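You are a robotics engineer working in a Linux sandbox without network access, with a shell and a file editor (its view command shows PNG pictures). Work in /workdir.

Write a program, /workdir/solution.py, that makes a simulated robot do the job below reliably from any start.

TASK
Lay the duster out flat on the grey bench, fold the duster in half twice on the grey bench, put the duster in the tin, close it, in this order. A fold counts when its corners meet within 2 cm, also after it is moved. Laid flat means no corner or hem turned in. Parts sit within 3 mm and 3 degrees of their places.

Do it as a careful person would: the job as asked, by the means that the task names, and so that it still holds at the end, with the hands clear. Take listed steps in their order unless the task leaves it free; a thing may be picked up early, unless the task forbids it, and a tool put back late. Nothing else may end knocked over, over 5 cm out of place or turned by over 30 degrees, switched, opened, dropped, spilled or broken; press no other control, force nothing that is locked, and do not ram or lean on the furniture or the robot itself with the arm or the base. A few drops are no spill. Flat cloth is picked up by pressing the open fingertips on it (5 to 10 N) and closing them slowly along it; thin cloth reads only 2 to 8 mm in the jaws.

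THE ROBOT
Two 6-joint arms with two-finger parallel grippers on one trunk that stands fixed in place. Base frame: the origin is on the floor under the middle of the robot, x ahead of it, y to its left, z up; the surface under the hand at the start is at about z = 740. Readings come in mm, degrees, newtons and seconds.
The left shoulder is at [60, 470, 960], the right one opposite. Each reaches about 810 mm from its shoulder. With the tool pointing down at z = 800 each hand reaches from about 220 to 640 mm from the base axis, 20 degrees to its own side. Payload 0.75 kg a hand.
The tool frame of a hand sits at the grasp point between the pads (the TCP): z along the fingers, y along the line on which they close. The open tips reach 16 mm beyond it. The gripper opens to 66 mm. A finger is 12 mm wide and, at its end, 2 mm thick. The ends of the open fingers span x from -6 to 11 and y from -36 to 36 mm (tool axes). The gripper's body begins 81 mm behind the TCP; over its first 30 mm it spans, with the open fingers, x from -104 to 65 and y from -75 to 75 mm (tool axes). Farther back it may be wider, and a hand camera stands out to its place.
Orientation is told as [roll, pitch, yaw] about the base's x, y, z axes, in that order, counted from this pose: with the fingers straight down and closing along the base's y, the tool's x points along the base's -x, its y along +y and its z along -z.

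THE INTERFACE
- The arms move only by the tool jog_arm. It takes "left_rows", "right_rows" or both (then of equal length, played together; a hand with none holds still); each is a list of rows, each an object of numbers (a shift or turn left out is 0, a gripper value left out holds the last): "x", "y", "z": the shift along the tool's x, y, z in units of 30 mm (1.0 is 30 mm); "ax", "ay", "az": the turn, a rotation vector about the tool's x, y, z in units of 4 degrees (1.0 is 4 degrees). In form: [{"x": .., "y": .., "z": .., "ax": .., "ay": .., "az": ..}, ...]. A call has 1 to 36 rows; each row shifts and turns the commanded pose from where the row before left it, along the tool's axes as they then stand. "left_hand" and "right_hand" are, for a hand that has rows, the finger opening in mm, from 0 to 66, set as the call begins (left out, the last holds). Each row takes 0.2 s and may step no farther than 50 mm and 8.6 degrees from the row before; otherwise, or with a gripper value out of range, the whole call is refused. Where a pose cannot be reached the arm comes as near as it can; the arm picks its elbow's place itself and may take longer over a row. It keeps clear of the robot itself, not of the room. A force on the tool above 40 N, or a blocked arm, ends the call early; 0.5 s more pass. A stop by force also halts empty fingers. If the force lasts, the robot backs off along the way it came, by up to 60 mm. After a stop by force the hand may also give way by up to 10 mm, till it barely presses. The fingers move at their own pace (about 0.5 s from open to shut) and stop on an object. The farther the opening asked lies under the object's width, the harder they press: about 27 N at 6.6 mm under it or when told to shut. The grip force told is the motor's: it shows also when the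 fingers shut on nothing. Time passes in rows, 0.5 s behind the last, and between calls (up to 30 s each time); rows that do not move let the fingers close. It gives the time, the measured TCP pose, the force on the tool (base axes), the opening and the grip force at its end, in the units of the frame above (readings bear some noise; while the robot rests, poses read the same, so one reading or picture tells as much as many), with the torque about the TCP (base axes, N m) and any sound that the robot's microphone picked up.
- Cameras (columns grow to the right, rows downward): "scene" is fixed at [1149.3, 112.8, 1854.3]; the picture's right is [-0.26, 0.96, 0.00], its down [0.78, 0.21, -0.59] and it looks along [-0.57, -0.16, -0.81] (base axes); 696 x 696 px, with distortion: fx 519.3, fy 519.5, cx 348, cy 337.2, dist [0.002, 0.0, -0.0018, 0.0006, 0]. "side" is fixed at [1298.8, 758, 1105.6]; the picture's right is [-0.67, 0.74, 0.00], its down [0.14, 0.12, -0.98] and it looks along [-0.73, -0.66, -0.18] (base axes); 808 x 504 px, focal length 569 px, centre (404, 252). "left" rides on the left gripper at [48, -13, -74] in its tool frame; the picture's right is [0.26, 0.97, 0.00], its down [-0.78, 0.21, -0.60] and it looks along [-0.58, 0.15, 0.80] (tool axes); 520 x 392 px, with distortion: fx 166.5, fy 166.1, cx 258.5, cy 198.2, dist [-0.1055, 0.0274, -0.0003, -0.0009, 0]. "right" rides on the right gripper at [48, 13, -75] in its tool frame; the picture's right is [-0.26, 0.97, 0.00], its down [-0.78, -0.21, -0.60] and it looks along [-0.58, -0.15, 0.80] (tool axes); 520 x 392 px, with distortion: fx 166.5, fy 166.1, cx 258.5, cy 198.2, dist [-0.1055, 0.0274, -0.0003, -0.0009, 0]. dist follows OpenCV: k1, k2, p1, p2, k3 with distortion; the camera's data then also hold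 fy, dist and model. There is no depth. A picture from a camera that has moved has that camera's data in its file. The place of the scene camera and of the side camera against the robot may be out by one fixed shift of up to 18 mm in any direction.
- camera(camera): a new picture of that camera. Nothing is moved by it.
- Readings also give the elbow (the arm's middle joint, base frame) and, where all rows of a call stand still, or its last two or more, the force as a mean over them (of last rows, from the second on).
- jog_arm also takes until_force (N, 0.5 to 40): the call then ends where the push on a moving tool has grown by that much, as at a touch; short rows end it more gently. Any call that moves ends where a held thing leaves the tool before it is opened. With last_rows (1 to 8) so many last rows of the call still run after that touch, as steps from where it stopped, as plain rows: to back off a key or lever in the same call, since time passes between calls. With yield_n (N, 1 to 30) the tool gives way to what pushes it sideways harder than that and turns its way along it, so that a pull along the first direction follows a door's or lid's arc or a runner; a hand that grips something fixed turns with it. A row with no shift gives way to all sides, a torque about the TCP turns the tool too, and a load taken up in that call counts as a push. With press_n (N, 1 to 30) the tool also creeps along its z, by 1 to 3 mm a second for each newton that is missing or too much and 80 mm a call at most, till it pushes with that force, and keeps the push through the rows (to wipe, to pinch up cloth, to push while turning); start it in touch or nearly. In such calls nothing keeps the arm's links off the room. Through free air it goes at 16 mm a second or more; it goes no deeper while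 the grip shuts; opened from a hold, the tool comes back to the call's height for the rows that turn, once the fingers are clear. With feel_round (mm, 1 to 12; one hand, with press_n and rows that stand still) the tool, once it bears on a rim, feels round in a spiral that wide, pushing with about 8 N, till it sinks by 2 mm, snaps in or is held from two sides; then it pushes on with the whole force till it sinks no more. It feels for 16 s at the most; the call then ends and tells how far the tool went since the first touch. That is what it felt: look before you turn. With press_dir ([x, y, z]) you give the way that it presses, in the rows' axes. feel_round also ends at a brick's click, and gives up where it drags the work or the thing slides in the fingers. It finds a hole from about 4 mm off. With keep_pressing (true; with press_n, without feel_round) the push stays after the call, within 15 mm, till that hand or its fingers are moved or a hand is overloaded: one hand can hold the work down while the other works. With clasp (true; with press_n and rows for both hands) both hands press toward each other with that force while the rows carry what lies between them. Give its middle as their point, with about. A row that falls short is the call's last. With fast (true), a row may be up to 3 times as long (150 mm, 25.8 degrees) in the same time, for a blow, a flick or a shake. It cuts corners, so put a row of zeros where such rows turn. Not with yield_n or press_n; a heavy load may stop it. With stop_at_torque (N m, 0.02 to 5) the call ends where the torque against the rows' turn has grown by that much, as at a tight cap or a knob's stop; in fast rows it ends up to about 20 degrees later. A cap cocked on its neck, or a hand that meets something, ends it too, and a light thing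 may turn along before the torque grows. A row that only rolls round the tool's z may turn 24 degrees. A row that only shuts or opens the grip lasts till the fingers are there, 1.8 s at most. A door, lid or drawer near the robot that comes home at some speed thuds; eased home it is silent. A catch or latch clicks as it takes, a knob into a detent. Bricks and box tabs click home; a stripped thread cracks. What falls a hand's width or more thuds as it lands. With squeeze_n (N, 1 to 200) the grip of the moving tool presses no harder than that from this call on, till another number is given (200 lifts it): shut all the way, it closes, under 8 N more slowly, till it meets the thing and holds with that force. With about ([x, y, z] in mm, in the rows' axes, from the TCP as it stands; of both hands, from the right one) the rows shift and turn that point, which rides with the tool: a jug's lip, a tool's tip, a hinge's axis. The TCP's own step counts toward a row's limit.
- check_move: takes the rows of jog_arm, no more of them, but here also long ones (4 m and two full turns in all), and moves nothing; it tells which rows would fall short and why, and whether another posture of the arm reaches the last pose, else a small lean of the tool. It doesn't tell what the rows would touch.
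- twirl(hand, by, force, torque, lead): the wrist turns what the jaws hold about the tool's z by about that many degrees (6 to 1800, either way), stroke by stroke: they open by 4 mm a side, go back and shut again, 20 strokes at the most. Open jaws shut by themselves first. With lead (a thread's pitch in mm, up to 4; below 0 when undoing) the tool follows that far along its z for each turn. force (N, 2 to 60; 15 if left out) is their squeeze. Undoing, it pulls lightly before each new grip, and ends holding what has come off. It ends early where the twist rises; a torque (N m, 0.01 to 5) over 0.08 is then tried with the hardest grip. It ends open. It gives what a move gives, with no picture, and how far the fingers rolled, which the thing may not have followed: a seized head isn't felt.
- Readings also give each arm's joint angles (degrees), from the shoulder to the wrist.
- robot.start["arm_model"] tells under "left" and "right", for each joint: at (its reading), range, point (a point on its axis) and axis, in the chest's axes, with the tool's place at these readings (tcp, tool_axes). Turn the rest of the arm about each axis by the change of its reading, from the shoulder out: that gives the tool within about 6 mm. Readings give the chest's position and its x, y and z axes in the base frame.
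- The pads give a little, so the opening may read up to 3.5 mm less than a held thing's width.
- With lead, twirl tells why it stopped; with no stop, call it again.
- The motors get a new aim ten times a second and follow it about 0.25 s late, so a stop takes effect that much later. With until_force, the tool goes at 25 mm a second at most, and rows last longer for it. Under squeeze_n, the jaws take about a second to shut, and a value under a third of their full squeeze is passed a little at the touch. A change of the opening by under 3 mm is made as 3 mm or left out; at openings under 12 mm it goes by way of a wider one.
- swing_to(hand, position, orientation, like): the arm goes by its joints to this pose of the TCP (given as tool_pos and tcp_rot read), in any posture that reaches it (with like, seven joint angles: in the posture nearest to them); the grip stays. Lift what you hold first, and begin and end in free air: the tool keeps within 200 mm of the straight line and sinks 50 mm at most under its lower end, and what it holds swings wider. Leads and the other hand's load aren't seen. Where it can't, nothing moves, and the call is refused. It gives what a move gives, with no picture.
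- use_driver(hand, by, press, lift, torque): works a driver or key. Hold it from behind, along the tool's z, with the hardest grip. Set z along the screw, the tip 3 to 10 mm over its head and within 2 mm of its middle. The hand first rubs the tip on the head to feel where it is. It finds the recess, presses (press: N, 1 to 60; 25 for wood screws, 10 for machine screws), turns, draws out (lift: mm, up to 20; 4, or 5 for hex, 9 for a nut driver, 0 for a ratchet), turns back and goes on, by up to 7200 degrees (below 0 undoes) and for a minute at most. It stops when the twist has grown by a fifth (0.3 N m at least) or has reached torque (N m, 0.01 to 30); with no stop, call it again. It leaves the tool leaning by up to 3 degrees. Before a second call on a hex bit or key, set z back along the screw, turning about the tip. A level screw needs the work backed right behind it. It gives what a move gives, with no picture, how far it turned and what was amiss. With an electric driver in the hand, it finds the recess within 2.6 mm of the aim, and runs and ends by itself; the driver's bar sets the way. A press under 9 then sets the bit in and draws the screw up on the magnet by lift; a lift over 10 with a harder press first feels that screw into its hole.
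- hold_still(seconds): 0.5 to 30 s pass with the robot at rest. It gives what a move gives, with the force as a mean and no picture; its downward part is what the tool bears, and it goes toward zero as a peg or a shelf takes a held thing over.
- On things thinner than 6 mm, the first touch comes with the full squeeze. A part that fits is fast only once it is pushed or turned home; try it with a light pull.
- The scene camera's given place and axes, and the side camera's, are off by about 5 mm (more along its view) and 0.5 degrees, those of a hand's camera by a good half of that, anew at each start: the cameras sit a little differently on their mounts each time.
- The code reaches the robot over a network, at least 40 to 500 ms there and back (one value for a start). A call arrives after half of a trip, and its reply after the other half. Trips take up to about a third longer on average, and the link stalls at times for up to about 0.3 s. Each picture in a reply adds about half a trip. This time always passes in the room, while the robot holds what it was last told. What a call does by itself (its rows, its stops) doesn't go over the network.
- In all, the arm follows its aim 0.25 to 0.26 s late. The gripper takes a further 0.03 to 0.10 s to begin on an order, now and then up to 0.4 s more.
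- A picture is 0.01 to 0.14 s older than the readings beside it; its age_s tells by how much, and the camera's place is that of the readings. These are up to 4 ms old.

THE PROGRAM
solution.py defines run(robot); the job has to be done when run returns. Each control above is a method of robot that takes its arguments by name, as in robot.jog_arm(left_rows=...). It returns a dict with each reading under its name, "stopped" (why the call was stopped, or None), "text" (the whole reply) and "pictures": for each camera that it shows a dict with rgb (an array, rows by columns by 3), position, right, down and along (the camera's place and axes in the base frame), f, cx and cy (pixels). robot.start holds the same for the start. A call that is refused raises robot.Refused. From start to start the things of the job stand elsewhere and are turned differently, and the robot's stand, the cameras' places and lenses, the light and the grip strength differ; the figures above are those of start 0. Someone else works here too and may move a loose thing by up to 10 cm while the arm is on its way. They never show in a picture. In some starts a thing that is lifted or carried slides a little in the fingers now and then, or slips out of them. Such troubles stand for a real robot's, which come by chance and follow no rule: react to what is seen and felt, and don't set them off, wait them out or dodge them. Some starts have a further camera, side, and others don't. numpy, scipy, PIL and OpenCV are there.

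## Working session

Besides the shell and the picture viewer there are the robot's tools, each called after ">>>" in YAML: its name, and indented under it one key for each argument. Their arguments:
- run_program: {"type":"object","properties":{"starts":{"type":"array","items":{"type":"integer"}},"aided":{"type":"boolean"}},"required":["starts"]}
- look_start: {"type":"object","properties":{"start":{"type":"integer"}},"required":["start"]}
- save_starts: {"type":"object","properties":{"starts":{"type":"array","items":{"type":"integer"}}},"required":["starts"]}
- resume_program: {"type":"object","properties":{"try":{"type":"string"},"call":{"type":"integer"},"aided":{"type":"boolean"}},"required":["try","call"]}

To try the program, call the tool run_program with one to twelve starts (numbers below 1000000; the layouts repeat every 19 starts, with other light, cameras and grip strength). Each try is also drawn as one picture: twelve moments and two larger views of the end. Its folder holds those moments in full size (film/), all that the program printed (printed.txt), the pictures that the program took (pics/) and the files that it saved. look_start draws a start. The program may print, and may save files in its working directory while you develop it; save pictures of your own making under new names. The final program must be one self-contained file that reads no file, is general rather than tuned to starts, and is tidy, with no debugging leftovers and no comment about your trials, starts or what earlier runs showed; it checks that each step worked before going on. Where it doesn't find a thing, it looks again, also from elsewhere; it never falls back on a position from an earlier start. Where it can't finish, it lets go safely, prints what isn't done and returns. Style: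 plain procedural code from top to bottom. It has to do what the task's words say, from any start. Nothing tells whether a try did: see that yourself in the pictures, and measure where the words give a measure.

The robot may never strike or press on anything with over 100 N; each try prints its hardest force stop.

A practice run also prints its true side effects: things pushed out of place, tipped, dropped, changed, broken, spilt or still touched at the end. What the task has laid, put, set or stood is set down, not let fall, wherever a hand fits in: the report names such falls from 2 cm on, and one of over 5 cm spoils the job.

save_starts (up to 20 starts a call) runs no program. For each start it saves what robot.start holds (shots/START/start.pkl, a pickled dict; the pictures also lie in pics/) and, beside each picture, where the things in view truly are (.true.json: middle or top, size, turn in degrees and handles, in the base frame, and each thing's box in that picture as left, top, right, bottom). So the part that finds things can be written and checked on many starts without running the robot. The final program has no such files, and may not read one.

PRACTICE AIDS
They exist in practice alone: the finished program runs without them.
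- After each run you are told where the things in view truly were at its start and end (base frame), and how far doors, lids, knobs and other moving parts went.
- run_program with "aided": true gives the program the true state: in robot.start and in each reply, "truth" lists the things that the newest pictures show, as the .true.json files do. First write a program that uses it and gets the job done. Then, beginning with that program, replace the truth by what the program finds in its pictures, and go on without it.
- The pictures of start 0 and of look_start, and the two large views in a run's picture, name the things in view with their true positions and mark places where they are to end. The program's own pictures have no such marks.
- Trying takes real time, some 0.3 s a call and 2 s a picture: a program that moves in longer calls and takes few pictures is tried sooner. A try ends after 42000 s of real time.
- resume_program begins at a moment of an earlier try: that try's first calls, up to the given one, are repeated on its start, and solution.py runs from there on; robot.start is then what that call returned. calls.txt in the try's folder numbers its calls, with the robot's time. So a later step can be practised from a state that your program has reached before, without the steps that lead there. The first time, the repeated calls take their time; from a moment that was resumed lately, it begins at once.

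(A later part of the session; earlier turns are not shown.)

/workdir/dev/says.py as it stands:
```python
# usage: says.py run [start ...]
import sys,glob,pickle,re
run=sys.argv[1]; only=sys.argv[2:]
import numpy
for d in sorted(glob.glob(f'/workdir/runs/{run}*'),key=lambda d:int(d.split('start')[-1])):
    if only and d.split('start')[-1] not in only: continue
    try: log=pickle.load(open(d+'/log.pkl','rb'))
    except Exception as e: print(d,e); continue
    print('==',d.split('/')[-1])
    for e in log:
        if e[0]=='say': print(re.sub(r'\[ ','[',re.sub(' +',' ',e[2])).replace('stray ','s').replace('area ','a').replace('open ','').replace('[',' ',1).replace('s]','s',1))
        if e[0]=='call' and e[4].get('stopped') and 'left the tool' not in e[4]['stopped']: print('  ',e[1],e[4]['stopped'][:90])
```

```bash
cd /workdir && cat src/g_fold.py
```

```text
# ---------------------------------------------------------------- folding

HALF = DUSTER / 2
FIRST_LAY = ((-135, 135, 0.4), (-135, 114, 0.5), (-55, 82, 0.8), (-22, 44, 1.0), (0, 11, 1.0))  # advance, height, share of tilt
OVER_EDGE = ((-45, 145, 0.3), (-45, 70, 0.5), (30, 62, 0.8), (110, 55, 1.0))
SECOND_LAY = ((-50, 55, 1.0), (-20, 32, 1.0), (0, 11, 1.0))
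LEAVE = ((-14, 23, 1.0), (30, 27, 1.0), (32, 90, 0.7))
FOLD_TILT, PACKET_TILT, SCOOP_TILT = 30.0, 40.0, 58.0
RIDGE = ((-12, 42), (-30, 52), (-40, 26), (64, 16), (22, 18))   # advance and height, from the pinch on the crease
BITE = 2.0                              # how far within the crease the fingertips are set down


def lay_poses(pose, way, tilt, steps):
    """The poses with which a hand lays a hanging fold down toward the heading way; pose is upright, where it ends."""
    return [tilted((above(pose[0][:2] + advance * toward(way), height), pose[1]), way, share * tilt)
            for advance, height, share in steps]


def lay_down(paths, quick):
    """Carries the folded edge through the paths' poses and leaves it by the last three. Tells whether it was held all the way."""
    trail_down({hand: path[:-3] for hand, path in paths.items()}, quick)
    held = all(map(holds, paths))
    glance("side", quiet=True)
    move({hand: path[-3] for hand, path in paths.items()}, 7.0, {hand: 44.0 for hand in paths})
    move({hand: path[-2:] for hand, path in paths.items()}, 12.0)
    return held


def first_fold_path(pose, start, end):
    """From a pinch on the duster's middle line: up, round to where the lay begins, down and away."""
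    turning = [shifted(carried(pose, start, start + share * (end - [-135.0, 0.0, 0.0] - start)), height * UP)
               for share, height in ((0.0, 55.0), (0.2, 115.0), (0.6, 135.0))]
    turning[2] = tilted(turning[2], end[2], 0.3 * FOLD_TILT)
    return turning + lay_poses(carried(pose, start, end), end[2], FOLD_TILT, FIRST_LAY + LEAVE)


def first_fold_holds(box):
    """Poses for both hands at the ends of the duster's middle line, with where the line is and where it is to go."""
    start = np.r_[box[:2], box[2] + 180.0]
    for y in (40.0, 10.0, -20.0):
        end, choices = np.array([352.0, free_middle(y), 180.0]), {}
        for hand in HANDS:
            place = box[:2] + SIDE[hand] * (HALF - 11) * toward(box[2] + 90)
            poses = [(cost, (above(place, 0.0), grip_axes(yaw, lean))) for cost, yaw, lean in pinch_choices(hand, place, box[2])]
            choices[hand] = [(cost, pose) for cost, pose in poses
                             if all(has_room(hand, step) for step in first_fold_path(pose, start, end))]
        pairs = [(a + b, left, right) for a, left in choices["left"] for b, right in choices["right"] if hand_gap(left, right) > APART]
        if pairs:
            return dict(zip(HANDS, min(pairs, key=lambda pair: pair[0])[1:])), start, end
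    return None


def see_strip():
    """The rectangle of the duster folded once, or None where it does not lie so."""
    strip, stray = box_round(see_duster()[0])
    return strip if is_sized(strip, HALF + 5, DUSTER - 8, 16.0) and stray < 28.0 else None


def fold_once(box):
    """Lifts the flat duster by its middle line, so that it hangs double, and lays it down. Gives the strip or None."""
    poses, start, end = first_fold_holds(box)
    move({hand: shifted(poses[hand], 110 * UP) for hand in HANDS}, 40.0, {hand: OPEN for hand in HANDS})
    for hand in HANDS:
        found = see_box(look(hand), box)
        if found is None:
            return None
        poses[hand] = carried(poses[hand], box, found)
    mark("fold1")
    if not pinch(poses, 9.0, 1, 6.0):
        let_go(HANDS)
        return None
    mark("pinched")
    glance("side")
    held = lay_down({hand: [within_reach(hand, pose) for pose in first_fold_path(poses[hand], start, end)] for hand in HANDS}, 2)
    return see_strip() if held else None


def under_edge(xy, height, into, tilt, yaw):
    """The pose of the open hand, tilted to point toward the heading into, whose lower fingertip is at xy."""
    axes = tilted((None, grip_axes(yaw)), into + 180.0, tilt)[1]
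    return above(xy, height) + (OPEN / 2 + 1) * axes[:, 1] * np.sign(axes[2, 1]), axes


def second_fold_path(end):
    """The left hand's poses for letting the second fold hang beside the bench, trailing it over the left edge,
    which combs its corners straight, and leaving it at end."""
    edge = above((end[0], bench_limits()[1][1]), 0.0), grip_axes(0.0)
    return (lay_poses(edge, -90.0, PACKET_TILT, OVER_EDGE)
            + lay_poses((above(end, 0.0), grip_axes(end[2] - 90)), end[2] + 180, PACKET_TILT, SECOND_LAY + LEAVE))


def packet_place():
    """Where the left hand can lay the second fold so that the right can take it up: (x, y, heading from fold to hems)."""
    nearest = max(295.0, bench_limits()[0][0] + 72)
    for dx, y, into in itertools.product((0.0, -15.0, 15.0), (135.0, 150.0, 115.0, 175.0), (98.0, 90.0, 108.0)):
        end = np.array([nearest + dx, y, into])
        taking = [under_edge(end[:2] + depth * toward(into), 0.0, into, SCOOP_TILT, into - 90) for depth in (-65.0, 20.0)]
        if all(has_room("left", pose, ()) for pose in second_fold_path(end)) and all(has_room("right", pose) for pose in taking):
            return end
    raise OutOfReach("there is no room for the second fold")


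def outline_at_hand(view, height):
    """The duster's outline, where nothing hides it, as seen from the hand's fingertips: (ahead, to the left)."""
    middle, ahead = (view.tcp + view.tool @ TIP)[:2], unit(-view.tool[:2, 0])
    outline, light = footprint(view, middle - 160, middle + 160, height)
    return np.zeros((0, 2)) if outline is None else (outline[light > 0.45] - middle) @ np.array([ahead, across(ahead)]).T


def halves_match(view):
    """Whether the strip's two ends lie like mirror images on either side of the jaws."""
    local = outline_at_hand(view, 3.0)
    ends = [local[(abs(local[:, 0] + 18) < 28) & (side * local[:, 1] > 45)] for side in (1, -1)]
    if min(map(len, ends)) < 25:
        return False
    left, right = (np.polyval(np.polyfit(*end.T, 1), [-50.0, 50.0]) for end in ends)
    note("uneven", left + right, left - right)
    return abs(left + right).max() < 22 and abs(np.diff(left - right)[0]) < 45


def depth_on_crease(view):
    """How far within the crease the fingertips stand, or None where it does not show."""
    local = outline_at_hand(view, 1.5)
    edge = local[(abs(local[:, 0]) < 16) & (abs(local[:, 1]) < 50), 0]
    return -float(np.median(edge)) if len(edge) > 20 else None


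def pinch_crease(strip):
    """Pinches the strip in the middle of its crease. Both layers move together only if the fingertips straddle
    its very edge; they land from within, in case it stands up. Gives the pose at the pinch, or None."""
    hand = "left"
    move({hand: (above(strip[:2] - 30 * toward(strip[2]), 120.0), grip_axes(strip[2]))}, 40.0, {hand: OPEN})
    strip = see_box(look(hand), strip)
    if strip is None or not is_sized(strip, HALF - 3, DUSTER - 6, 12.0):
        return None
    mark("ridge")
    inward = np.r_[toward(strip[2]), 0.0]
    aim = pose = above(strip, 0.0) - (strip[3] / 2 - BITE) * inward, grip_axes(strip[2])
    for _ in range(4):
        touch_down({hand: aim}, 8.0, {hand: SPAN}, 5.0, {hand: 0.3 * inward + UP})
        level([hand], 8.0)
        still([hand], 3, **pressing([hand], 4.0))
        found = depth_on_crease(look(hand))
        note("depth", found)
        if found is None or abs(found - BITE) < 2.0:
            break
        aim = shifted(aim, 0.8 * (BITE - found) * inward)
        move({hand: raised(hand, 25.0)}, 15.0)
    gather([hand], 4.0, GENTLE)
    shot("bitten")
    return pose


def nip(hand, station, hold):
    """Opens the jaws, slides them along the standing ridge to this pose and closes them to the opening hold."""
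    still([hand], 2, {hand: 36.0})
    move({hand: station}, 12.0)
    settle({hand: station})
    still([hand], 3, {hand: hold})
    shot("nipped")


def grip_ridge(strip):
    """Lifts and draws the strip by its crease till a ridge stands right across its middle. The jaws then slide along
    the ridge, so that it cannot topple, crease its far end and shut on its middle. Tells whether they hold all its layers evenly."""
    hand, pose = "left", pinch_crease(strip)
    if pose is None:
        return False
    inward, deeper = unit(-pose[1][:2, 0]), np.zeros(3)
    if not holds(hand):
        deeper = np.r_[11.0 * inward, 5.0]
        nip(hand, shifted(pose, deeper), 0.0)
    if not holds(hand):
        return False
    path = [shifted(pose, np.r_[advance * inward, height]) for advance, height in RIDGE]
    move({hand: [(place + deeper * [1, 1, 0], aim_of(hand)[1]) for place, _ in path[:-2]]}, 10.0)
    shot("drawn")
    for station, hold in zip(path[-2:], (0.0, GENTLE)):
        if not holds(hand):
            return False
        nip(hand, station, hold)
    return FOUR_LAYERS[0] < S.arm[hand].gap < FOUR_LAYERS[1] and halves_match(look(hand))


def straighten_strip():
    """Draws the two ends of the crease apart. Gives the strip or None."""
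    tips = tips_of(see_duster()[0])
    ends = tips[np.argsort(tips[:, 0])[:2]] + [7.0, 0.0]
    middle = np.array([max(ends[:, 0].mean(), 325.0), ends[:, 1].mean()])
    goals = middle + np.outer([1.0, -1.0], (HALF + 3) * unit(ends[0] - ends[1]))
    return see_strip() if pull_apart(ends, goals, 18.0, 0.2) else None


def look_down(hand, xy, yaw):
    """A picture from the hand's camera, taken from straight over xy."""
    pose = within_reach(hand, (above(xy + 22 * toward(yaw), 160.0), grip_axes(yaw)))
    move({hand: [raised(hand, max(0.0, BENCH_Z + 100 - aim_of(hand)[0][2])), pose]}, 35.0, {hand: OPEN})
    return look(hand)


def is_packet(outline):
    """Whether the outline, seen from above, is that of the duster folded twice: a full square of half its side.
    Corners that miss each other add half of that to its sides."""
    sides = np.array(cv2.minAreaRect(outline.astype(np.float32))[1])
    note("packet", sides, f"{area_of(outline) / np.prod(sides):.2f}")
    return sides.min() > 116 and 2 * norm(np.maximum(sides - HALF, 0)) < 18 and area_of(outline) > 0.905 * np.prod(sides)


def see_packet(into):
    """The rectangle of the duster folded twice, or None where it does not lie so."""
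    middle = see_duster()[0].mean(0)
    outline = footprint(look_down("left", middle, into - 90), middle - 200, middle + 200, 3.0)[0]
    return box_round(outline, into)[0] if outline is not None and is_packet(outline) else None


def fold_again(strip):
    """Takes the strip by a ridge across its middle and lays it down doubled. Gives the packet or None."""
    hand = "left"
    for attempt in range(4):
        strip = straighten_strip() if attempt else strip
        if strip is None:
            break
        clear_lid()
        end = packet_place()
        if grip_ridge(strip):
            mark("fold2")
            move({hand: raised(hand, 125.0)}, 16.0, {hand: 0.0})
            return see_packet(end[2]) if holds(hand) and lay_down({hand: second_fold_path(end)}, 0) else None
        let_go([hand])
    return None


# ---------------------------------------------------------------- into the tin

OVER_RIM = ((-50, 160, 0.3), (-140, 155, 0.5), (-140, 128, 0.7), (-90, 112, 0.8), (-45, 75, 1.0), (-15, 45, 1.0),
            (0, 28, 1.0), (0, 30, 1.0), (22, 48, 1.0), (25, 110, 0.8))
TIN_TILT = 35.0


def way_in(packet):
    """The heading along which the right hand slides under the packet; leaning the other way, it would meet the deck."""
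    return max(packet[2], 90.0)


def pin_pose(packet):
    """A pose in which the left hand's fingertips hold the packet down and leave room for the right hand."""
    into = way_in(packet)
    scooping = under_edge(packet[:2] - (packet[3] / 2 - 30) * toward(into), 0.0, into, SCOOP_TILT, into - 90)
    for tilt, way, yaw in itertools.product((18.0, 10.0, 0.0), (0.0, -40.0, -70.0), (-90.0, -120.0, -60.0)):
        pose = tilted((above(packet[:2] + 30 * toward(into), 0.0), grip_axes(into + yaw)), into + way, tilt)
        if hand_gap(pose, scooping) > 0 and all(has_room("left", shifted(pose, rise * UP)) for rise in (-10.0, 70.0)):
            return pose
    raise OutOfReach("the left hand cannot pin the packet")


def scoop(packet):
    """The left hand pins the packet while the right slides a finger under its folded edge and shuts.
    Tells whether the right hand holds it."""
    into, inward, pin = way_in(packet), toward(way_in(packet)), pin_pose(packet)
    lookout = under_edge(packet[:2] - (packet[3] / 2 + 40) * inward, 70.0, into, 45.0, into - 90)
    move({"left": shifted(pin, 70 * UP), "right": within_reach("right", lookout)}, 40.0, {"left": 0.0, "right": OPEN})
    packet = see_box(look("right"), packet)
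    if packet is None:
        return False
    edge = packet[:2] - packet[3] / 2 * toward(packet[2])
    touch_down({"left": pin}, 4.0)
    still(["left"], 2, keep_pressing=True, **pressing(["left"], 4.0))
    touch_down({"right": under_edge(edge - 15 * inward, 0.0, into, SCOOP_TILT, into - 90)}, 2.0)
    move({"right": shifted(aim_of("right"), np.r_[45 * inward, 0.0])}, 5.0, touching=True, **pressing(["right"], 2.0))
    still(["right"], 3, {"right": 0.0})
    note("taken", S.arm["right"].gap, *tell_corners("side"))
    move({"left": [raised("left", 70.0), parked("left")]}, 30.0, {"left": 0.0})
    if not holds("right"):
        still(["right"], 3, {"right": OPEN})
        move({"right": shifted(aim_of("right"), np.r_[-45 * inward, 25.0])}, 10.0)
    return holds("right")


def lift_packet(packet):
    """Scoops the packet up, looking again where that fails, and lets it hang. Tells whether the right hand holds it."""
    for _ in range(3):
        into = way_in(packet)
        if scoop(packet):
            grip = above(aim_of("right")[0], 0.0), grip_axes(into - 90)
            move({"right": within_reach("right", lay_poses(grip, into + 180, TIN_TILT, [(70, 140, 1.0)])[0])}, 14.0)
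            return holds("right")
        packet = see_packet(into)
        if packet is None:
            break
    return False


def tin_path():
    """The right hand's poses for trailing the packet over the tin's rim and leaving it inside."""
    tin = S.things["tin"]
    for into in sorted(tin[2] + 90.0 * np.arange(4), key=lambda into: abs(wrap(into - 105.0))):
        path = lay_poses((above(tin[:2] - 22 * toward(into), 0.0), grip_axes(into - 90)), into + 180, TIN_TILT, OVER_RIM)
        if all(has_room("right", pose, ()) for pose in path):
            return path
    raise Trouble("the right hand cannot reach into the tin")


def lies_in_tin():
    """Looks into the tin from above. Tells whether the packet, which the walls mirror dimly, lies on its floor, still square."""
    view = look_down("right", S.things["tin"][:2], heading(-aim_of("right")[1][:, 0]))
    S.things["tin"] = tin = fit_thing("tin", S.things["tin"], view, loose=True)[0]
    outline = footprint(view, tin[:2] - 200, tin[:2] + 200, TIN_FLOOR + 4, dimmest=0.62)[0]
    if outline is None:
        return False
    witness(outline)
    return is_packet(outline) and outside_square(tin, TIN_INSIDE + 5, outline).max() == 0


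def put_in_tin(packet):
    """Carries the folded duster into the tin. Tells whether it lies there as it should."""
    locate("tin")
    if not lift_packet(packet):
        return False
    mark("carry")
    for _ in range(4):
        move({"right": tin_path()[0]}, 18.0)
        if see_closely("right", "tin") is not None:
            break
        move({"right": parked("right")}, 18.0)
        locate("tin")
    mark("over")
    return holds("right") and lay_down({"right": tin_path()[1:]}, 0) and lies_in_tin()
```

```bash
cd /workdir && cat src/h_lid.py src/i_main.py; cat dev/build.sh; cat dev/full.py
```

```text
# ---------------------------------------------------------------- the lid

KNOB_HOLD = 14.0                        # the fingertips' height over the lid's underside when they hold its knob
SEATED = 39.5                           # how much higher the lid lies on the tin than on the bench


def holds_knob(hand):
    return 20 < S.arm[hand].gap < 36


def knob_hold(hand, goal, lift, goal_lift):
    """A pose on the lid's knob from which the hand can carry the lid to the goal, and by how much it is then turned."""
    lid, choices = S.things["lid"], []
    for lean in (0.0, 10.0, 20.0, 30.0):
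        for yaw in lid[2] + 90.0 * np.arange(4):
            pose = above(lid, KNOB_HOLD + lift), grip_axes(yaw, lean)
            for spin in wrap(goal[2] - lid[2], 90.0) + np.array([0.0, 90.0, -90.0]):
                end = shifted(carried(pose, lid, np.r_[goal[:2], lid[2] + spin]), (goal_lift - lift) * UP)
                if all(has_room(hand, shifted(p, rise * UP), ()) for p in (pose, end) for rise in (0.0, 75.0)):
                    awkward = abs(wrap(yaw + 25 * SIDE[hand])) + abs(wrap(yaw + spin + 25 * SIDE[hand]))
                    choices.append((awkward + abs(spin), pose, spin))
        if choices:
            return min(choices, key=lambda choice: choice[0])[1:]
    return None


def pick_lid(hand, goal, lift=0.0, goal_lift=0.0):
    """Grips the lid's knob. Gives the hand's pose, the lid's (x, y, yaw) and its turn on the way to the goal, or None."""
    for rise in (75.0, 45.0):
        hold = knob_hold(hand, goal, lift, goal_lift)
        if hold is None:
            return None
        clear = raised(hand, max(0.0, hold[0][0][2] + rise - aim_of(hand)[0][2]))
        move({hand: [clear, shifted(hold[0], rise * UP)]}, 40.0, {hand: OPEN})
    hold = None if see_closely(hand, "lid", lift) is None else knob_hold(hand, goal, lift, goal_lift)
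    if hold is None or move({hand: [shifted(hold[0], 28 * UP), hold[0]]}, 10.0):
        return None
    settle({hand: hold[0]}, 1.5, 2)
    still([hand], 2, {hand: 0.0})
    if not holds_knob(hand):
        return None
    pose, lid = pose_of(hand), S.things["lid"]
    closing = unit(pose[1][:2, 1])
    lid[:2] += closing * ((pose[0][:2] - lid[:2]) @ closing)
    return pose, lid.copy(), hold[1]


def put_down(hand, pose):
    """Carries the lid across to over this pose of the hand, lowers it to the bench and lets go."""
    if holds_knob(hand):
        move({hand: [(np.r_[pose[0][:2], aim_of(hand)[0][2]], pose[1]), shifted(pose, 6 * UP)]}, 25.0)
        move({hand: shifted(pose, -1.5 * UP)}, 3.0)
    let_go([hand])


def move_lid(hand, goal, lift=0.0):
    """Carries the lid, low over the bench, to a place on it. Tells whether it then lies there."""
    hold = pick_lid(hand, goal, lift)
    if hold:
        pose, lid, spin = hold
        move({hand: shifted(pose, 18 * UP)}, 25.0)
        put_down(hand, shifted(carried(pose, lid, np.r_[goal[:2], lid[2] + spin]), -lift * UP))
    else:
        let_go([hand])
    park()
    locate("lid")
    note("lid moved", bool(hold), S.things["lid"][:2] - goal[:2])
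    return norm((S.things["lid"] - goal)[:2]) < 25


def clear_lid():
    """Sets the lid aside, ahead and to the left, if it lies where the duster is to be spread or trailed."""
    for _ in range(5):
        if (square_corners(S.things["lid"], LID_HALF) > [400.0, 295.0]).all():
            return
        move_lid("left", np.array([520.0, min(425.0, bench_limits(95.0)[1][1]), 0.0]))
    raise Trouble("the lid could not be set aside")


def passing_place():
    """A place beside the tin where both hands reach the lid."""
    return np.array([340.0, max(10.0, square_corners(S.things["tin"], TIN_HALF)[:, 1].max() + 140), S.things["tin"][2]])


def set_lid(hand, hold):
    """Carries the lid to just over the tin, sees how it hangs in the jaws and lowers it in line with the tin.
    Tells whether it was still held there."""
    (pose, lid, spin), tin = hold, S.things["tin"]
    goal = S.things["lid"] = np.r_[tin[:2], lid[2] + spin + wrap(tin[2] - lid[2] - spin, 90.0)]
    hover = shifted(carried(pose, lid, goal), (SEATED + 12) * UP)
    move({hand: [shifted(pose, 15 * UP), shifted(pose, (SEATED + 22) * UP), shifted(hover, 10 * UP), hover]}, 25.0)
    heights = see_closely(hand, "lid", SEATED + 12) if holds_knob(hand) else None
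    if heights is None:
        return False
    end = shifted(carried(pose_of(hand), S.things["lid"], goal), -(12 + heights.mean()) * UP)
    settle({hand: shifted(end, 10 * UP)}, 0.7, 3)
    move({hand: shifted(end, 1 * UP)}, 3.0, touching=True)
    note("low", pose_of(hand)[0] - end[0])
    still([hand], 5, **pressing([hand], 4.0))
    note("down", pose_of(hand)[0] - end[0], S.arm[hand].gap)
    return True


def put_lid_on():
    """Measures the tin from where the hand will let go of the lid, then fetches the lid and sets it on.
    Tells whether it is seated: level with the rim and no higher than it should be."""
    hand, lid, tin = "right", S.things["lid"], S.things["tin"]
    pose, spin = knob_hold(hand, tin, 0.0, SEATED)
    lookout = shifted(carried(pose, lid, np.r_[tin[:2], lid[2] + spin]), (SEATED + 45) * UP)
    move({hand: [shifted(lookout, 30 * UP), lookout]}, 30.0, {hand: OPEN})
    rim = see_closely(hand, "tin")
    hold = None if rim is None else pick_lid(hand, S.things["tin"], 0.0, SEATED)
    tin = S.things["tin"]
    found, agree, _ = fit_thing("tin", tin, look("scene"))
    note("tin again", found - tin, agree)
    if not hold or agree < 8 or norm((found - tin)[:2]) > 12:
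        let_go([hand])
        return False
    if not set_lid(hand, hold):
        put_down(hand, hold[0])
        return False
    still([hand], 2, {hand: OPEN})
    move({hand: [raised(hand, 45.0), lookout]}, 20.0)
    S.things["lid"] = tin.copy()
    top = see_closely(hand, "lid", SEATED)
    note("free", lid_on_tin(), rim, top)
    return top is not None and (top - rim).max() < 2.8


def close_tin():
    """Passes the lid from the left hand to the right and sets it on the tin; takes it off again if it does not sit."""
    for _ in range(12):
        park()
        locate("lid")
        mark("lid")
        if norm((S.things["lid"] - S.things["tin"])[:2]) < 130:
            locate("lid", SEATED)
            move_lid("right", passing_place(), SEATED + 3)
            continue
        locate("tin")
        if S.things["lid"][1] > passing_place()[1] + 40 or knob_hold("right", S.things["tin"], 0.0, SEATED) is None:
            move_lid("left", passing_place())
        elif put_lid_on():
            return
    raise Trouble("the lid does not sit on the tin")


# ---------------------------------------------------------------- the job

def pack_duster():
    """Lays the duster flat, folds it twice and puts it in the tin; begins again where a step has gone wrong."""
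    tail = np.zeros(2)
    while S.reply["time"] < PATIENCE:
        park()
        locate("tin")
        locate("lid")
        clear_lid()
        square, tail = lay_flat(tail), toward(0.0)
        mark("flat")
        try:
            strip = fold_once(square)
            mark("strip")
            packet = None if strip is None else fold_again(strip)
            mark("packet")
            if packet is not None and put_in_tin(packet):
                return
        except OutOfReach as reason:
            note(reason)
        set_down(HANDS)
    raise Trouble("the duster is not folded and in the tin")


def run(robot):
    begin(robot)
    left_to_do = "lay the duster flat, fold it twice, put it in the tin, close the tin"
    try:
        if not calibrate():
            park()
            calibrate()
        mark("cal")
        pack_duster()
        left_to_do = "close the tin"
        close_tin()
        park()
    except (Trouble, robot.Refused) as reason:
        print(f"Stopped: {reason}. Not done: {left_to_do}.")
        set_down(HANDS)
#!/bin/bash
cd /workdir; cat src/*.py dev/hooks.py "$@" > solution.py; python3 -m py_compile solution.py && rm -rf __pycache__ && echo BUILD OK
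VERBOSE = False
LIMIT = 800
def run(robot): dev_run(robot, job)
```

```bash
cd /workdir && python3 dev/says.py 058 229 | tail -70
```

```text
== 058_start229
 21 28s calibrated 0.98/169 1.00/618 0.99/441
 37 54s lid moved True [2.6 -0.7]
 38 54s SEE [123 263] s67 a0.42 | 0.33 [49 121 134 165 179 281] top 56
 38 54s pair 180.0 r c2/7 l c0/6
 56 86s pinch [1.5, 0.0]
 80 120s taut 318.1
 81 120s length 126.0
 97 143s SEE [102 323] s52 a0.46 | 0.48 [36 169 200 201 206 347] top 21
 97 143s pair 0.0 l c1/7 r c2/4
 123 183s taut 188.0
 124 183s length 152.0
 140 208s SEE [185 250] s55 a0.70 | 0.69 [177 179 213 238 245 333] top 37
 140 208s smooth 335.3 230.5
 151 228s SEE [265 201] s86 a0.71 | 0.72 [164 222 231 241 251 344] top 25
 151 228s smooth 348.0 240.7
 163 248s SEE [235 231] s83 a0.75 | 0.75 [161 229 230 245 256 345] top 22
 163 248s smooth 355.0 244.8
 175 266s SEE [241 231] s88 a0.75 | 0.74 [160 225 236 242 256 343] top 22
 175 266s smooth 355.8 245.4
 187 284s SEE [243 229] s89 a0.75 | 0.74 [160 225 234 241 256 341] top 22
 187 284s pair 180.0 r c3/6 l c0/9
 208 317s taut 203.2
 209 317s length 152.0
 225 340s SEE [189 226] s83 a0.55 | 0.58 [127 188 194 212 232 296] top 35
 225 340s pair 0.0 l c0/7 r c1/7
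 246 372s pinch [1.7, 0.0]
 274 413s taut 228.6
 275 413s length 192.0
 291 438s SEE [195 228] s57 a0.67 | 0.67 [139 216 217 217 239 311] top 37
 291 438s smooth 240.8 311.6
 302 460s SEE [234 230] s9 a0.95 | 0.97 [233 237 239 241 325 346] top 9
 302 460s smooth 350.1 324.9
 314 479s SEE [237 234] s8 a0.97 | 0.94 [233 241 241 243 334 344] top 9
 339 516s pinch [1.7, 0.0]
 347 526s SEE [226 233] s15 a0.91 | 0.9 [192 242 244 245 325 327] top 21
 347 526s smooth 329.5 323.9
 358 545s SEE [233 235] s9 a0.96 | 0.93 [218 242 243 245 330 339] top 17
 358 545s smooth 339.2 329.9
 370 564s SEE [236 237] s8 a0.97 | 0.94 [225 241 243 245 336 339] top 15
 370 564s smooth 336.9 340.0
 382 583s SEE [238 238] s6 a0.99 | 0.98 [232 241 245 246 339 343] top 12
 413 630s SEE [121 242] s8 a0.50 | 0.51 [1 5 246 246 247 247] top 9
 422 644s depth 1.5
 430 654s shot bitten [338. 55.5 2.2] gap 4.2 grip 0.1 F 0.8 [2 5 235 236 237 238] top 22.0
 438 662s shot nipped [356.1 50.6 6.5] gap 2.1 grip 33.2 F -0.4 [1 5 239 239 241 241] top 23.0
 441 666s shot drawn [315.8 50.6 30.7] gap 2.1 grip 33.0 F 2.5 [2 6 172 172 173 173] top 46.0
 449 675s shot nipped [408.3 53. 13.8] gap 3.1 grip 32.7 F -0.3 [4 6 157 159 160 162] top 46.0
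 457 684s shot nipped [365.7 54.5 17.4] gap 4.0 grip 11.2 F 1.0 [4 7 159 161 162 164] top 41.0
 458 684s uneven [-1.2 -2. ] [165.4 164.5]
 470 717s SEE [127 116] s11 a0.25 | 0.28 [5 6 10 14 17 22] top 18
 472 721s packet [131.6 124.8] 0.95
 478 727s SEE [127 116] s11 a0.25 | 0.28 [5 6 10 14 17 22] top 18
 478 727s pair 0.0 l c1/3 r c3/162
 493 751s pinch [0.0, 1.9]
 511 779s taut 100.9
 512 779s length 30.0
```

```bash
cd /workdir && for r in 055 056 057; do python3 dev/f3.py $r 2>&1 | cut -c1-260; done | head -150
```

```text
== 55_start135
 FLAT@144
   180 see [121 243] s4 [1 2 245 245 247 247] d4.0 b:2.1/30(3,229-235) d:2.1/30(4,170-176) n:3.1/30(2,153-156) n:3.8/10(3,159-161) uneven [0.7 0.7] [165.1 158.4]
   235 see [120 126] s6 [2 2 3 4 4 5] packet [122.5 124.3] 0.97 taken 3.1 [2 3 3 4 4 6]
   264 see [120 123] s9 [1 4 5 5 8 9] packet [121.1 124.4] 0.96
== 55_start145
 FLAT@353
== 55_start149
 FLAT@114
   145 see [121 247] s4 [5 7 240 245 247 252] d5.3 d3.0 b:2.0/0(18,229-251)
   179 see [121 238] s9 [2 20 226 226 245 245]
   191 see [121 247] s5 [2 12 236 236 248 248] d1.5 b:1.8/1(13,228-244)
   214 see [122 234] s11 [2 13 233 234 246 247]
   225 see [120 246] s5 [2 12 235 236 247 248] d5.0 d2.0 b:2.2/1(11,223-239)
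   253 see [118 236] s12 [3 10 238 239 248 249]
   265 see [119 244] s5 [3 9 236 237 245 246] d1.7 b:2.0/33(8,232-241) d:2.0/33(8,159-168) n:3.3/33(6,153-161) n:3.3/5(5,158-164) uneven [2.9 -4.3] [157.5 156.3]
   315 see [124 121] s9 [4 5 7 10 11 13] packet [125. 127.2] 0.95
== 55_start154
 FLAT@189
   225 see [121 245] s5 [4 4 244 245 246 247] d2.0 b:2.3/20(5,230-233) d:2.3/20(6,169-171) n:4.3/21(3,158-160) n:4.7/10(3,162-162) uneven [6. -6.5] [167.1 157.2]
   282 see [121 114] s7 [2 3 4 5 5 5] packet [123.5 123.7] 0.97 taken 2.7 [2 3 4 5 6 6]
   310 see [121 125] s3 [3 3 4 4 6 8] packet [125.1 125.5] 0.96
== 55_start164

== 55_start168
 FLAT@87
   118 see [128 245] s11 [9 14 238 244 247 253] d11.9 d4.0 d4.1 d1.5 b:3.0/4(9,228-238) d:3.0/4(10,188-199) n:3.2/33(4,179-183) n:3.6/12(2,165-167) uneven [7.4 -8.8] [159.9 158. ]
   201 see [123 118] s6 [2 3 4 4 5 6] packet [124. 124.5] 0.96 taken 2.7 [1 3 3 4 5 6]
   231 see [121 125] s3 [2 3 5 5 6 9] packet [123.1 126. ] 0.97
== 55_start173
 FLAT@124
   151 see [121 243] s4 [4 4 243 244 246 247] d1.8 b:3.1/4(4,233-237) d:3.1/4(4,194-199) n:4.0/32(4,161-163) n:4.0/12(4,163-165) uneven [-1.2 -5.4] [161.6 163.3]
   202 see [122 118] s3 [1 4 5 6 6 9] packet [124.9 122.6] 0.97 taken 2.9 [2 3 4 5 5 7]
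   230 see [121 123] s9 [3 3 4 6 7 9] packet [123. 123.9] 0.96
== 55_start183
 FLAT@236
   263 see [134 246] s7 [4 10 242 246 246 250] d12.4 d3.3 b:4.3/0(9,228-234)
   298 see [123 216] s14 [2 9 228 229 233 234]
   309 see [120 245] s3 [2 9 243 244 248 249] d1.1 b:2.6/11(9,234-240) d:2.6/11(8,188-193) n:3.1/24(7,160-163) n:4.8/10(7,163-167) uneven [5.9 1.7] [164.3 160.7]
== 55_start187

== 55_start192
 FLAT@267
   292 see [120 245] s9 [1 4 244 244 247 247] d5.0 d0.9 b:2.6/2(4,231-237) d:2.6/2(4,195-200) n:3.8/28(3,158-160) n:4.2/8(5,163-166) uneven [7.5 7. ] [169.3 166.1]
== 55_start202
 FLAT@253
   280 see [120 244] s6 [3 10 241 243 246 248] d4.0 d3.0 b:1.8/1(9,237-244)
   311 see [122 228] s11 [1 10 240 240 246 246]
   323 see [120 245] s4 [1 9 243 243 248 248] d2.4 d-1.5 b:2.6/10(9,235-242) d:2.6/10(10,205-212) n:3.9/27(9,197-204) n:4.4/8(9,197-203) uneven [-0.6 -11.6] [167.4 198.7]
== 55_start206
 FLAT@103
   129 see [121 247] s8 [4 8 239 243 246 250] d5.0 d1.1 b:2.7/12(8,229-237) d:2.5/12(7,172-179) n:4.3/27(3,155-159) n:4.8/9(2,160-163) uneven [6.8 -10. ] [169.1 152.7]
   194 see [122 114] s9 [1 2 2 5 7 7] packet [124.7 124.7] 0.96 taken 3.2 [1 1 2 6 7 8]
   223 see [121 123] s7 [1 3 4 6 7 9] packet [123.6 124. ] 0.96
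== 56_start137

== 56_start138
 FLAT@273
   303 see [119 244] s7 [3 5 243 245 248 250] d2.7 b:3.0/2(6,232-239) d:4.1/0(6,231-238)
   328 see [121 220] s14 [2 6 231 232 237 238]
== 56_start142

== 56_start146
 FLAT@125
   150 see [120 243] s3 [4 9 238 241 244 247] d3.6 b:3.9/9(10,226-238) d:3.9/9(9,179-189) n:3.7/33(7,154-162) n:4.4/13(8,157-164) uneven [3.5 4.9] [166.6 166.3]
   206 see [125 119] s11 [5 9 11 12 13 14] packet [126.7 125.6] 0.96 taken 2.3 [6 7 12 12 14 15]
   236 see [123 124] s7 [7 13 15 16 20 21] packet [126.6 126.2] 0.95
== 56_start147
 FLAT@229
   258 see [128 245] s9 [9 11 243 245 247 250] d14.1 d3.9 b:2.7/15(6,229-234) d:2.7/15(6,161-166) n:0.0/17(7,162-171)
   300 see [120 164] s6 [5 7 162 165 169 171]
   312 see [121 226] s16 [5 8 194 199 199 205]
== 56_start148

== 56_start150
 FLAT@95
   125 see [119 245] s4 [1 5 242 242 247 247] d2.9 b:3.3/4(4,234-238) d:3.3/4(4,185-189) n:4.0/24(2,156-158) n:4.3/9(2,159-161) uneven [0.8 0.2] [165.3 155.6]
   183 see [123 116] s9 [4 4 5 7 10 12] packet [127. 124.2] 0.96 taken 3.0 [3 3 4 7 9 11]
   211 see [121 122] s4 [3 4 4 5 7 7] packet [125.5 123. ] 0.96
== 56_start151
 FLAT@153
   179 see [119 243] s13 [3 3 243 243 246 246] d4.9 d1.0 b:3.1/3(4,233-239) d:3.1/2(4,190-195) n:3.9/30(5,154-160) n:4.2/9(4,159-160) uneven [-1. -3.7] [159.3 162.9]
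   245 see [125 115] s18 [3 6 8 8 12 13] packet [126.3 124.9] 0.96 taken 2.7 [3 6 8 9 13 14]
   275 see [121 123] s4 [3 4 4 6 8 10] packet [126.7 124.2] 0.95
== 56_start152
 FLAT@199
   226 see [123 243] s12 [1 7 243 243 247 247] d4.2 d5.2 d2.1 b:2.2/0(9,231-244)
   263 see [135 224] s22 [4 9 233 237 241 245]
   273 see [120 239] s9 [2 9 238 240 246 248] d-8.0 d-1.0 b:2.2/0(8,231-243)
   311 see [127 227] s15 [6 8 234 239 241 246]
   323 see [122 245] s17 [5 8 237 241 244 248] d1.1 b:2.2/2(14,221-238) d:2.2/1(17,175-196)
   347 see [152 193] s37 [6 18 179 180 195 197]
== 56_start211
 FLAT@194
   224 see [125 245] s14 [6 7 245 245 247 247] d9.1 d4.0 d4.0 b:2.5/12(2,233-233) d:2.5/13(1,188-188) n:4.3/20(4,160-162) n:4.7/10(4,161-165) uneven [8.5 -8.7] [164.3 154.7]
   292 see [121 117] s6 [1 2 2 4 4 4] packet [123.3 123.2] 0.96 taken 3.2 [1 1 2 5 5 5]
   321 see [123 123] s5 [3 4 4 6 6 8] packet [125.2 124.1] 0.96
== 56_start221
 FLAT@103
   130 see [123 246] s8 [4 10 239 242 247 250] d2.4 b:2.7/10(7,228-235) d:2.7/10(6,176-183) n:3.8/22(5,171-177) n:2.1/2(7,161-169)
   167 see [125 187] s18 [1 6 164 165 169 169]
   179 see [124 223] s18 [2 5 187 188 191 192]
   185 see [124 224] s19 [2 5 187 188 191 192]
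   197 see [121 236] s17 [2 2 214 216 216 218] d6.2 d3.7 b:2.7/11(3,212-213) d:2.7/12(3,156-159) n:2.3/22(4,171-173) n:2.1/22(3,162-165) uneven [12.3 -8.1] [124.9 222. ]
   255 see [119 122] s16 [4 11 15 18 18 25] packet [123.9 123.5] 0.95
   274 see [121 123] s13 [4 10 14 17 17 24]
== 56_start225
 FLAT@166
   195 see [124 244] s8 [7 8 239 243 245 249] d2.2 b:2.1/0(9,239-251)
   219 see [123 239] s10 [4 9 239 243 247 251]
   231 see [121 247] s4 [4 8 240 244 247 251] d-0.4 b:2.9/3(7,230-240) d:2.9/3(7,198-207) n:3.1/33(8,197-207) n:3.6/9(7,200-207) uneven [-0.1 7.1] [185.9 213.4]
   271 see [123 195] s8 [2 7 201 202 207 208]
   283 see [123 233] s15 [3 6 212 215 217 220] d3.4 b:2.1/2(10,204-215)
   305 see [123 206] s12 [6 7 207 212 212 216]
   317 see [123 221] s14 [6 7 189 194 195 200]
   323 see [123 221] s14 [6 7 189 194 195 200]
== 57_start210

== 57_start212
 FLAT@536
   564 see [118 242] s3 [5 11 234 238 245 249] d4.0 d3.3 b:3.3/4(11,221-235) d:3.3/3(11,166-180) n:3.9/29(6,155-163) n:4.5/9(6,156-165) uneven [0.6 -5.2] [166. 164.8]
   624 see [119 118] s3 [2 2 3 6 6 7] packet [123.7 121.3] 0.97 taken 3.3 [2 2 4 6 6 8]
   666 see [121 117] s10 [1 5 6 6 11 11] packet [125.1 122.2] 0.92
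   672 see [120 122] s7 [1 5 6 6 11 11]
== 57_start213

== 57_start214
 FLAT@278
   305 see [118 241] s10 [4 5 246 246 249 249] d3.2 b:2.4/14(4,237-240) d:2.4/14(1,180-182) n:3.6/26(1,162-163) n:4.1/10(2,162-165) uneven [3.7 -3.4] [160.3 150.8]
   356 see [129 119] s12 [7 8 9 22 22 29] packet [133.2 130.1] 0.89
   364 see [129 119] s12 [7 8 9 22 22 29]
 FLAT@670
== 57_start215

== 57_start216
 FLAT@207
   236 see [120 242] s4 [2 2 245 246 247 248] d4.7 d0.7 b:1.7/1(4,240-242)
   270 see [122 234] s10 [1 3 245 246 246 247]
   282 see [120 244] s4 [2 4 244 246 246 247] d-0.7 b:1.7/2(4,237-241)
   304 see [120 228] s15 [2 4 241 243 243 245]
   316 see [120 243] s4 [2 5 244 244 246 246] d1.4 b:2.0/22(9,224-231) d:2.0/21(8,174-175) n:1.7/28(33,182-207) n:2.6/1(30,160-192)
   352 see [118 187] s10 [9 26 164 167 190 192]
   363 see [119 209] s15 [8 22 164 168 186 190]
   373 see [119 209] s15 [8 22 164 168 186 190]
== 57_start217

== 57_start219
 FLAT@590
   619 see [120 242] s5 [1 9 247 248 248 249] d2.0 b:4.2/0(9,234-236)
   641 see [121 216] s12 [3 9 234 235 235 235]
```

```bash
cd /workdir && for r in 050 051 052 053 054 055 056 057 058; do echo -n "$r: "; cat runs/${r}_start*/printed.txt 2>/dev/null | grep -a " pinch " | sed 's/.*pinch//' | tr '\n' ' '; echo; done; cat dev/hooks.py | head -120; cat dev/lib.py
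```

```text
050: 
051: 
052:  [1.9, 16.6] 
053:  [2.5, 18.5] 
054: 
055: 
056: 
057: 
058: 


# ================================================================ development hooks
import pickle, copy, traceback, base64, zlib, time as _time
np.set_printoptions(precision=1, suppress=True, linewidth=250)
LOG = []
class Spy:
    def __init__(self, robot):
        self.robot, self.start, self.Refused = robot, robot.start, robot.Refused
        self.n = CALL0
        self.truth = {t['name']: t for t in robot.start.get('truth') or []}
    def __getattr__(self, name):
        def call(**kw):
            if getattr(S, 'reply', {}).get('time', 0) > LIMIT: raise SystemError('time limit')
            r = getattr(self.robot, name)(**kw); self.n += 1
            self.truth.update({t['name']: t for t in r.get('truth') or []})
            e = {k: v for k, v in r.items() if k not in ('pictures',)}
            e['pictures'] = {c: {k: v for k, v in p.items() if k != 'rgb'} for c, p in (r.get('pictures') or {}).items()}
            LOG.append(('call', self.n, name, kw, e))
            return r
        return call
CALL0 = 0
VERBOSE = True
LIMIT = 1e9
def state():
    return copy.deepcopy({k: v for k, v in vars(S).items() if k not in ('robot', 'reply', 'views', 'scene')})
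def mark(tag):
    LOG.append(('mark', S.robot.n, tag, state(), copy.deepcopy(S.robot.truth)))
def say(*a):
    line = ' '.join([f'[{S.robot.n} {S.reply["time"]:.0f}s]'] + [f'{x:.1f}' if isinstance(x, float) else str(x) for x in a]); LOG.append(('say', S.robot.n, line))
    if VERBOSE: print(line)
def true_corners():
    return np.array(S.robot.truth['duster']['own_corners'])
def dev_run(robot, body):
    t0 = _time.time(); spy = Spy(robot)
    try:
        body(spy)
    except Exception:
        print(traceback.format_exc()[-500:] if 'time limit' not in traceback.format_exc()[-40:] else 'time limit')
    finally:
        try: mark('end')
        except Exception: pass
        pickle.dump(LOG, open('log.pkl', 'wb')); print('wall', round(_time.time() - t0))
def restore(robot, blob):
    vars(S).update(pickle.loads(zlib.decompress(base64.b64decode(blob)))); S.robot = robot; S.reply = robot.start
def gauge():
    T = S.robot.truth; d = lambda n, k: np.r_[S.things[n][:2] - T[k]['centre'][:2], wrap(S.things[n][2] - T[k]['yaw'], 90)]
    return d('lid', 'blue lid'), d('tin', 'tin')
def note(*a, quiet=False):
    LOG.append(('note', S.robot.n, tuple(str(x) if isinstance(x, Exception) else x for x in a)))
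    if not quiet: say(*a)
def glance(*cams):
    for c in cams:
        try: S.robot.camera(camera=c)
        except S.robot.Refused: pass
def layout(robot):
    T = {t['name']: t for t in robot.start['truth']}
    return int(np.linalg.norm(np.array(TINS) - T['tin']['centre'][:2], axis=1).argmin())
TINS = [[499, -421], [355, -218], [409, -307], [430, -221], [465, -358], [511, -316], [470, -388], [400, -286], [366, -282], [374, -369], [398, -328], [408, -233], [406, -460], [281, -322], [475, -399], [433, -280], [391, -371], [430, -285], [519, -394]]
def lid_on_tin():
    T = S.robot.truth; l, t = T['blue lid'], T['tin']
    return np.r_[np.array(l['centre']) - t['centre'], wrap(l['yaw'] - t['yaw'], 90), l['tilt']]
def rect_of(outline):
    (cx, cy), (w, h), a = cv2.minAreaRect(outline.astype(np.float32)); 
    while abs(a) > 45: a, w, h = a - math.copysign(90, a), h, w
    return np.array([cx, cy]), np.array([w, h]), a
def glance(*cams, quiet=False):
    for c in cams:
        try: S.robot.camera(camera=c)
        except S.robot.Refused: pass
def spread_of():
    C = true_corners(); D = np.linalg.norm(C[:, None] - C[None], axis=2)
    return np.sort(D[np.triu_indices(4, 1)]).round().astype(int)
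def tell_corners(cam=None):
    if cam: glance(cam)
    return (spread_of(),) if 'duster' in S.robot.truth else ()
def witness(outline):
    box, stray = box_round(outline); mark('see'); D = S.robot.truth.get('duster')
    say('SEE', box[3:].round().astype(int), f'stray {stray:.0f} area {cv2.contourArea(outline.astype(np.float32)) / 240**2:.2f}', *((f"| open {D['lies_open']}", spread_of(), f"top {D['top_z'] - 740:.0f}") if D else ()))
def confess(pair):
    if 'duster' in S.robot.truth:
        C = true_corners(); D = {h: np.linalg.norm(C[:, :2] - g.corner.place, axis=1) for h, g in pair[1].items()}
        say('pair', pair[0], *[f'{h[0]} c{d.argmin()}/{d.min():.0f}' for h, d in D.items()])
_gauge, _lid_on_tin = gauge, lid_on_tin
def gauge(): return _gauge() if 'tin' in S.robot.truth else (None, None)
def lid_on_tin(): return _lid_on_tin() if 'tin' in S.robot.truth else None
job = run
def tell_heights():
    glance('side', 'scene')
    return (np.sort(true_corners()[:, 2] - 740).round().astype(int),) if 'duster' in S.robot.truth else ()
def shot(tag, hand='left'):
    glance(hand, 'side'); D = S.robot.truth.get('duster')
    note('shot', tag, pose_of(hand)[0] - [0, 0, 740], 'gap', S.arm[hand].gap, 'grip', S.arm[hand].squeeze, 'F', S.arm[hand].force[2], *((spread_of(), 'top', D['top_z'] - 740) if D else ()))
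import glob, pickle, json, sys, time
from PIL import Image
for f in sorted(glob.glob('/workdir/src/*.py')): exec(compile(open(f).read(), f, 'exec'))
np.set_printoptions(precision=1, suppress=True, linewidth=200)
def load_start(st):
    s = pickle.load(open(f'/workdir/shots/{st}/start.pkl', 'rb'))
    S.arm = {h: load_arm(h, s) for h in HANDS}; S.scene_error = np.zeros(6)
    T = {t['name']: t for t in json.load(open(f'/workdir/shots/{st}/pics/000_scene.true.json'))['things']}
    return s, {'bench': np.r_[T['grey bench']['top'][:2], 0.], 'lid': np.r_[T['blue lid']['centre'][:2], T['blue lid']['yaw']], 'tin': np.r_[T['tin']['centre'][:2], T['tin']['yaw']]}
def diff(a, b): return None if a is None else np.r_[a[:2]-b[:2], wrap(a[2]-b[2], 90)]
def u8(im): return (np.clip(im*190, 0, 255)).astype(np.uint8)
def sheet(L, cols, name='m'):
    h = max(i.shape[0] for i in L); w = max(i.shape[1] for i in L); out = np.zeros((h*math.ceil(len(L)/cols), w*cols, 3), np.uint8)
    for k, i in enumerate(L): out[k//cols*h:k//cols*h+i.shape[0], k%cols*w:k%cols*w+i.shape[1]] = i
    Image.fromarray(out).save(f'/workdir/pics/{name}.png')
def load_run(d):
    d = f'/workdir/runs/{d}'; log = pickle.load(open(d + '/log.pkl', 'rb'))
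    files = sorted(f for f in glob.glob(d + '/pics/*.png') if not f.split('/')[-1].startswith('000_'))
    k = len(files) - sum(len(e[4]['pictures']) for e in log if e[0] == 'call')
    for e in log:
        if e[0] == 'call':
            for c, p in e[4]['pictures'].items():
                p['file'] = files[k] if 0 <= k < len(files) else None; k += 1
    return log
def pic(e):
    c, p = next(iter(e[4]['pictures'].items())); return c, dict(p, rgb=np.array(Image.open(p['file']).convert('RGB')))
def view_of(e): return make_view(*pic(e))
def use(m): vars(S).update(m[3])
def label(im, t, y=14):
    im = np.ascontiguousarray(im); cv2.putText(im, t, (3, y), 0, 0.45, (255, 0, 0), 1); return im
def P(x,h):
    ax=Rotation.from_euler("xyz",x[4][h+"_tcp_rot"],degrees=True).as_matrix()@DOWN_POSE
    return pose_at(h,inverse(S.arm[h],np.array(x[4][h+'_tool_pos']),ax))
def trace(run,a,b,hands=HANDS):
    log=load_run(run); use([e for e in log if e[0]=='mark'][0])
    for e in log:
        if e[0]=='call' and a<=e[1]<=b:
            if e[2]=='camera':
                d=[t for t in e[4].get('truth') or [] if t['name']=='duster']
                print(e[1],'cam',e[3]['camera'],np.array(d[0]['own_corners']).astype(int).tolist() if d else '')
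            else:
                print(e[1],f"{e[4]['time']:.0f}s",*[f"{h[0]} {P(e,h)[0]-[0,0,740]} yaw{heading(-P(e,h)[1][:,0]):.0f} z{P(e,h)[1][:2,2]*57} F{e[4][h+'_wrist_force'][2]:.0f} g{e[4][h+'_finger_gap']}" for h in hands], e[4]['stopped'] or '', [l for l in e[4]['text'].split('\n') if ':' not in l or 'row' in l] or '')
```

```bash
cd /workdir && cat > dev/t80.py <<'EOF'
import sys; exec(open('/workdir/dev/lib.py').read())
import collections
for r in sys.argv[1:]:
    c = collections.Counter(); fails=[]
    for d in sorted(glob.glob(f'/workdir/runs/{r}_start*')):
        try: log = pickle.load(open(d+'/log.pkl','rb'))
        except Exception: continue
        last=None; fold=False
        for e in log:
            if e[0]=='mark':
                if e[2]=='fold1': fold=True
                elif e[2] in('pinched','see'): fold=False
            if e[0]=='note' and e[2][0]=='pinch':
                g=e[2][1]
                if len(g)==2:
                    k='fold' if fold else 'flat'
                    c[k]+=1
                    for h,x in zip('LR',g):
                        if not 1.2<x<15: c[k+h]+=1; fails.append((d[-3:],e[1],k,h))
    print(r, dict(c), fails)
EOF
python3 dev/t80.py 049 050 051 052 053 054 055 056 057 058; diff dev/src_057/e_grips.py src/e_grips.py
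```

```text
049 {'flat': 1, 'flatR': 1} [('t32', 197, 'flat', 'R')]
050 {} []
051 {'flat': 101, 'flatR': 24, 'flatL': 5, 'fold': 17, 'foldR': 2} [('t43', 54, 'flat', 'R'), ('t43', 91, 'flat', 'R'), ('t43', 132, 'flat', 'L'), ('t43', 530, 'flat', 'R'), ('t43', 603, 'flat', 'R'), ('t44', 445, 'fold', 'R'), ('t44', 514, 'flat', 'R'), ('t45', 484, 'flat', 'R'), ('t46', 73, 'flat', 'R'), ('t46', 360, 'flat', 'R'), ('t47', 66, 'flat', 'R'), ('t47', 274, 'flat', 'R'), ('t48', 66, 'flat', 'R'), ('t48', 506, 'flat', 'R'), ('t49', 380, 'flat', 'R'), ('t49', 434, 'flat', 'R'), ('t50', 54, 'flat', 'R'), ('t50', 167, 'flat', 'R'), ('t50', 249, 'flat', 'R'), ('t50', 392, 'flat', 'R'), ('t50', 449, 'flat', 'L'), ('t50', 486, 'flat', 'L'), ('t50', 522, 'flat', 'R'), ('t51', 288, 'flat', 'R'), ('t51', 352, 'flat', 'R'), ('t51', 494, 'flat', 'L'), ('t52', 96, 'flat', 'L'), ('t52', 496, 'flat', 'R'), ('t53', 245, 'fold', 'R'), ('t53', 342, 'flat', 'R'), ('t54', 149, 'flat', 'R')]
052 {'flat': 1, 'flatR': 1} [('t32', 199, 'flat', 'R')]
053 {'flat': 1, 'flatR': 1} [('t32', 197, 'flat', 'R')]
054 {'flat': 45, 'fold': 11, 'flatR': 15, 'flatL': 1} [('107', 155, 'flat', 'R'), ('107', 204, 'flat', 'R'), ('111', 169, 'flat', 'R'), ('111', 221, 'flat', 'R'), ('116', 232, 'flat', 'R'), ('126', 174, 'flat', 'L'), ('126', 174, 'flat', 'R'), ('126', 207, 'flat', 'R'), ('126', 257, 'flat', 'R'), ('t59', 189, 'flat', 'R'), ('t69', 159, 'flat', 'R'), ('t73', 282, 'flat', 'R'), ('t78', 215, 'flat', 'R'), ('t78', 271, 'flat', 'R'), ('t88', 203, 'flat', 'R'), ('t92', 270, 'flat', 'R')]
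055 {'flat': 35, 'flatR': 3, 'fold': 10, 'flatL': 2} [('135', 57, 'flat', 'R'), ('145', 59, 'flat', 'L'), ('149', 57, 'flat', 'R'), ('187', 59, 'flat', 'L'), ('187', 185, 'flat', 'R')]
056 {'flat': 35, 'flatL': 2, 'flatR': 1, 'fold': 9} [('137', 63, 'flat', 'L'), ('137', 152, 'flat', 'R'), ('138', 116, 'flat', 'L')]
057 {'flat': 107, 'flatR': 10, 'flatL': 12, 'fold': 12, 'foldR': 2} [('210', 57, 'flat', 'R'), ('210', 130, 'flat', 'L'), ('210', 169, 'flat', 'L'), ('210', 169, 'flat', 'R'), ('210', 186, 'flat', 'R'), ('210', 240, 'flat', 'R'), ('210', 275, 'flat', 'L'), ('213', 93, 'flat', 'L'), ('214', 56, 'flat', 'R'), ('214', 251, 'flat', 'R'), ('214', 384, 'flat', 'L'), ('214', 444, 'flat', 'R'), ('215', 363, 'flat', 'L'), ('215', 538, 'flat', 'L'), ('216', 527, 'flat', 'R'), ('216', 618, 'flat', 'L'), ('216', 653, 'flat', 'R'), ('216', 714, 'flat', 'L'), ('216', 825, 'flat', 'L'), ('217', 57, 'flat', 'L'), ('219', 61, 'flat', 'R'), ('220', 164, 'fold', 'R'), ('223', 464, 'flat', 'L'), ('228', 441, 'fold', 'R')]
058 {'flat': 45, 'flatR': 5, 'fold': 16, 'foldR': 5, 'flatL': 7} [('229', 56, 'flat', 'R'), ('229', 246, 'flat', 'R'), ('229', 339, 'fold', 'R'), ('229', 493, 'flat', 'L'), ('230', 558, 'flat', 'L'), ('230', 622, 'flat', 'L'), ('232', 98, 'flat', 'L'), ('233', 54, 'flat', 'R'), ('233', 92, 'flat', 'R'), ('233', 133, 'flat', 'L'), ('233', 241, 'flat', 'L'), ('233', 271, 'flat', 'L'), ('233', 340, 'fold', 'R'), ('237', 79, 'flat', 'R'), ('237', 226, 'fold', 'R'), ('237', 277, 'fold', 'R'), ('238', 138, 'fold', 'R')]
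7a8
> APART = 14.0                            # the least room between the two hands
157c158
<         if aside.min() > 3 and all(has_room(hand, pose, ()) for pose in poses):
---
>         if aside.min() > APART / 2 and all(has_room(hand, pose, ()) for pose in poses):
```

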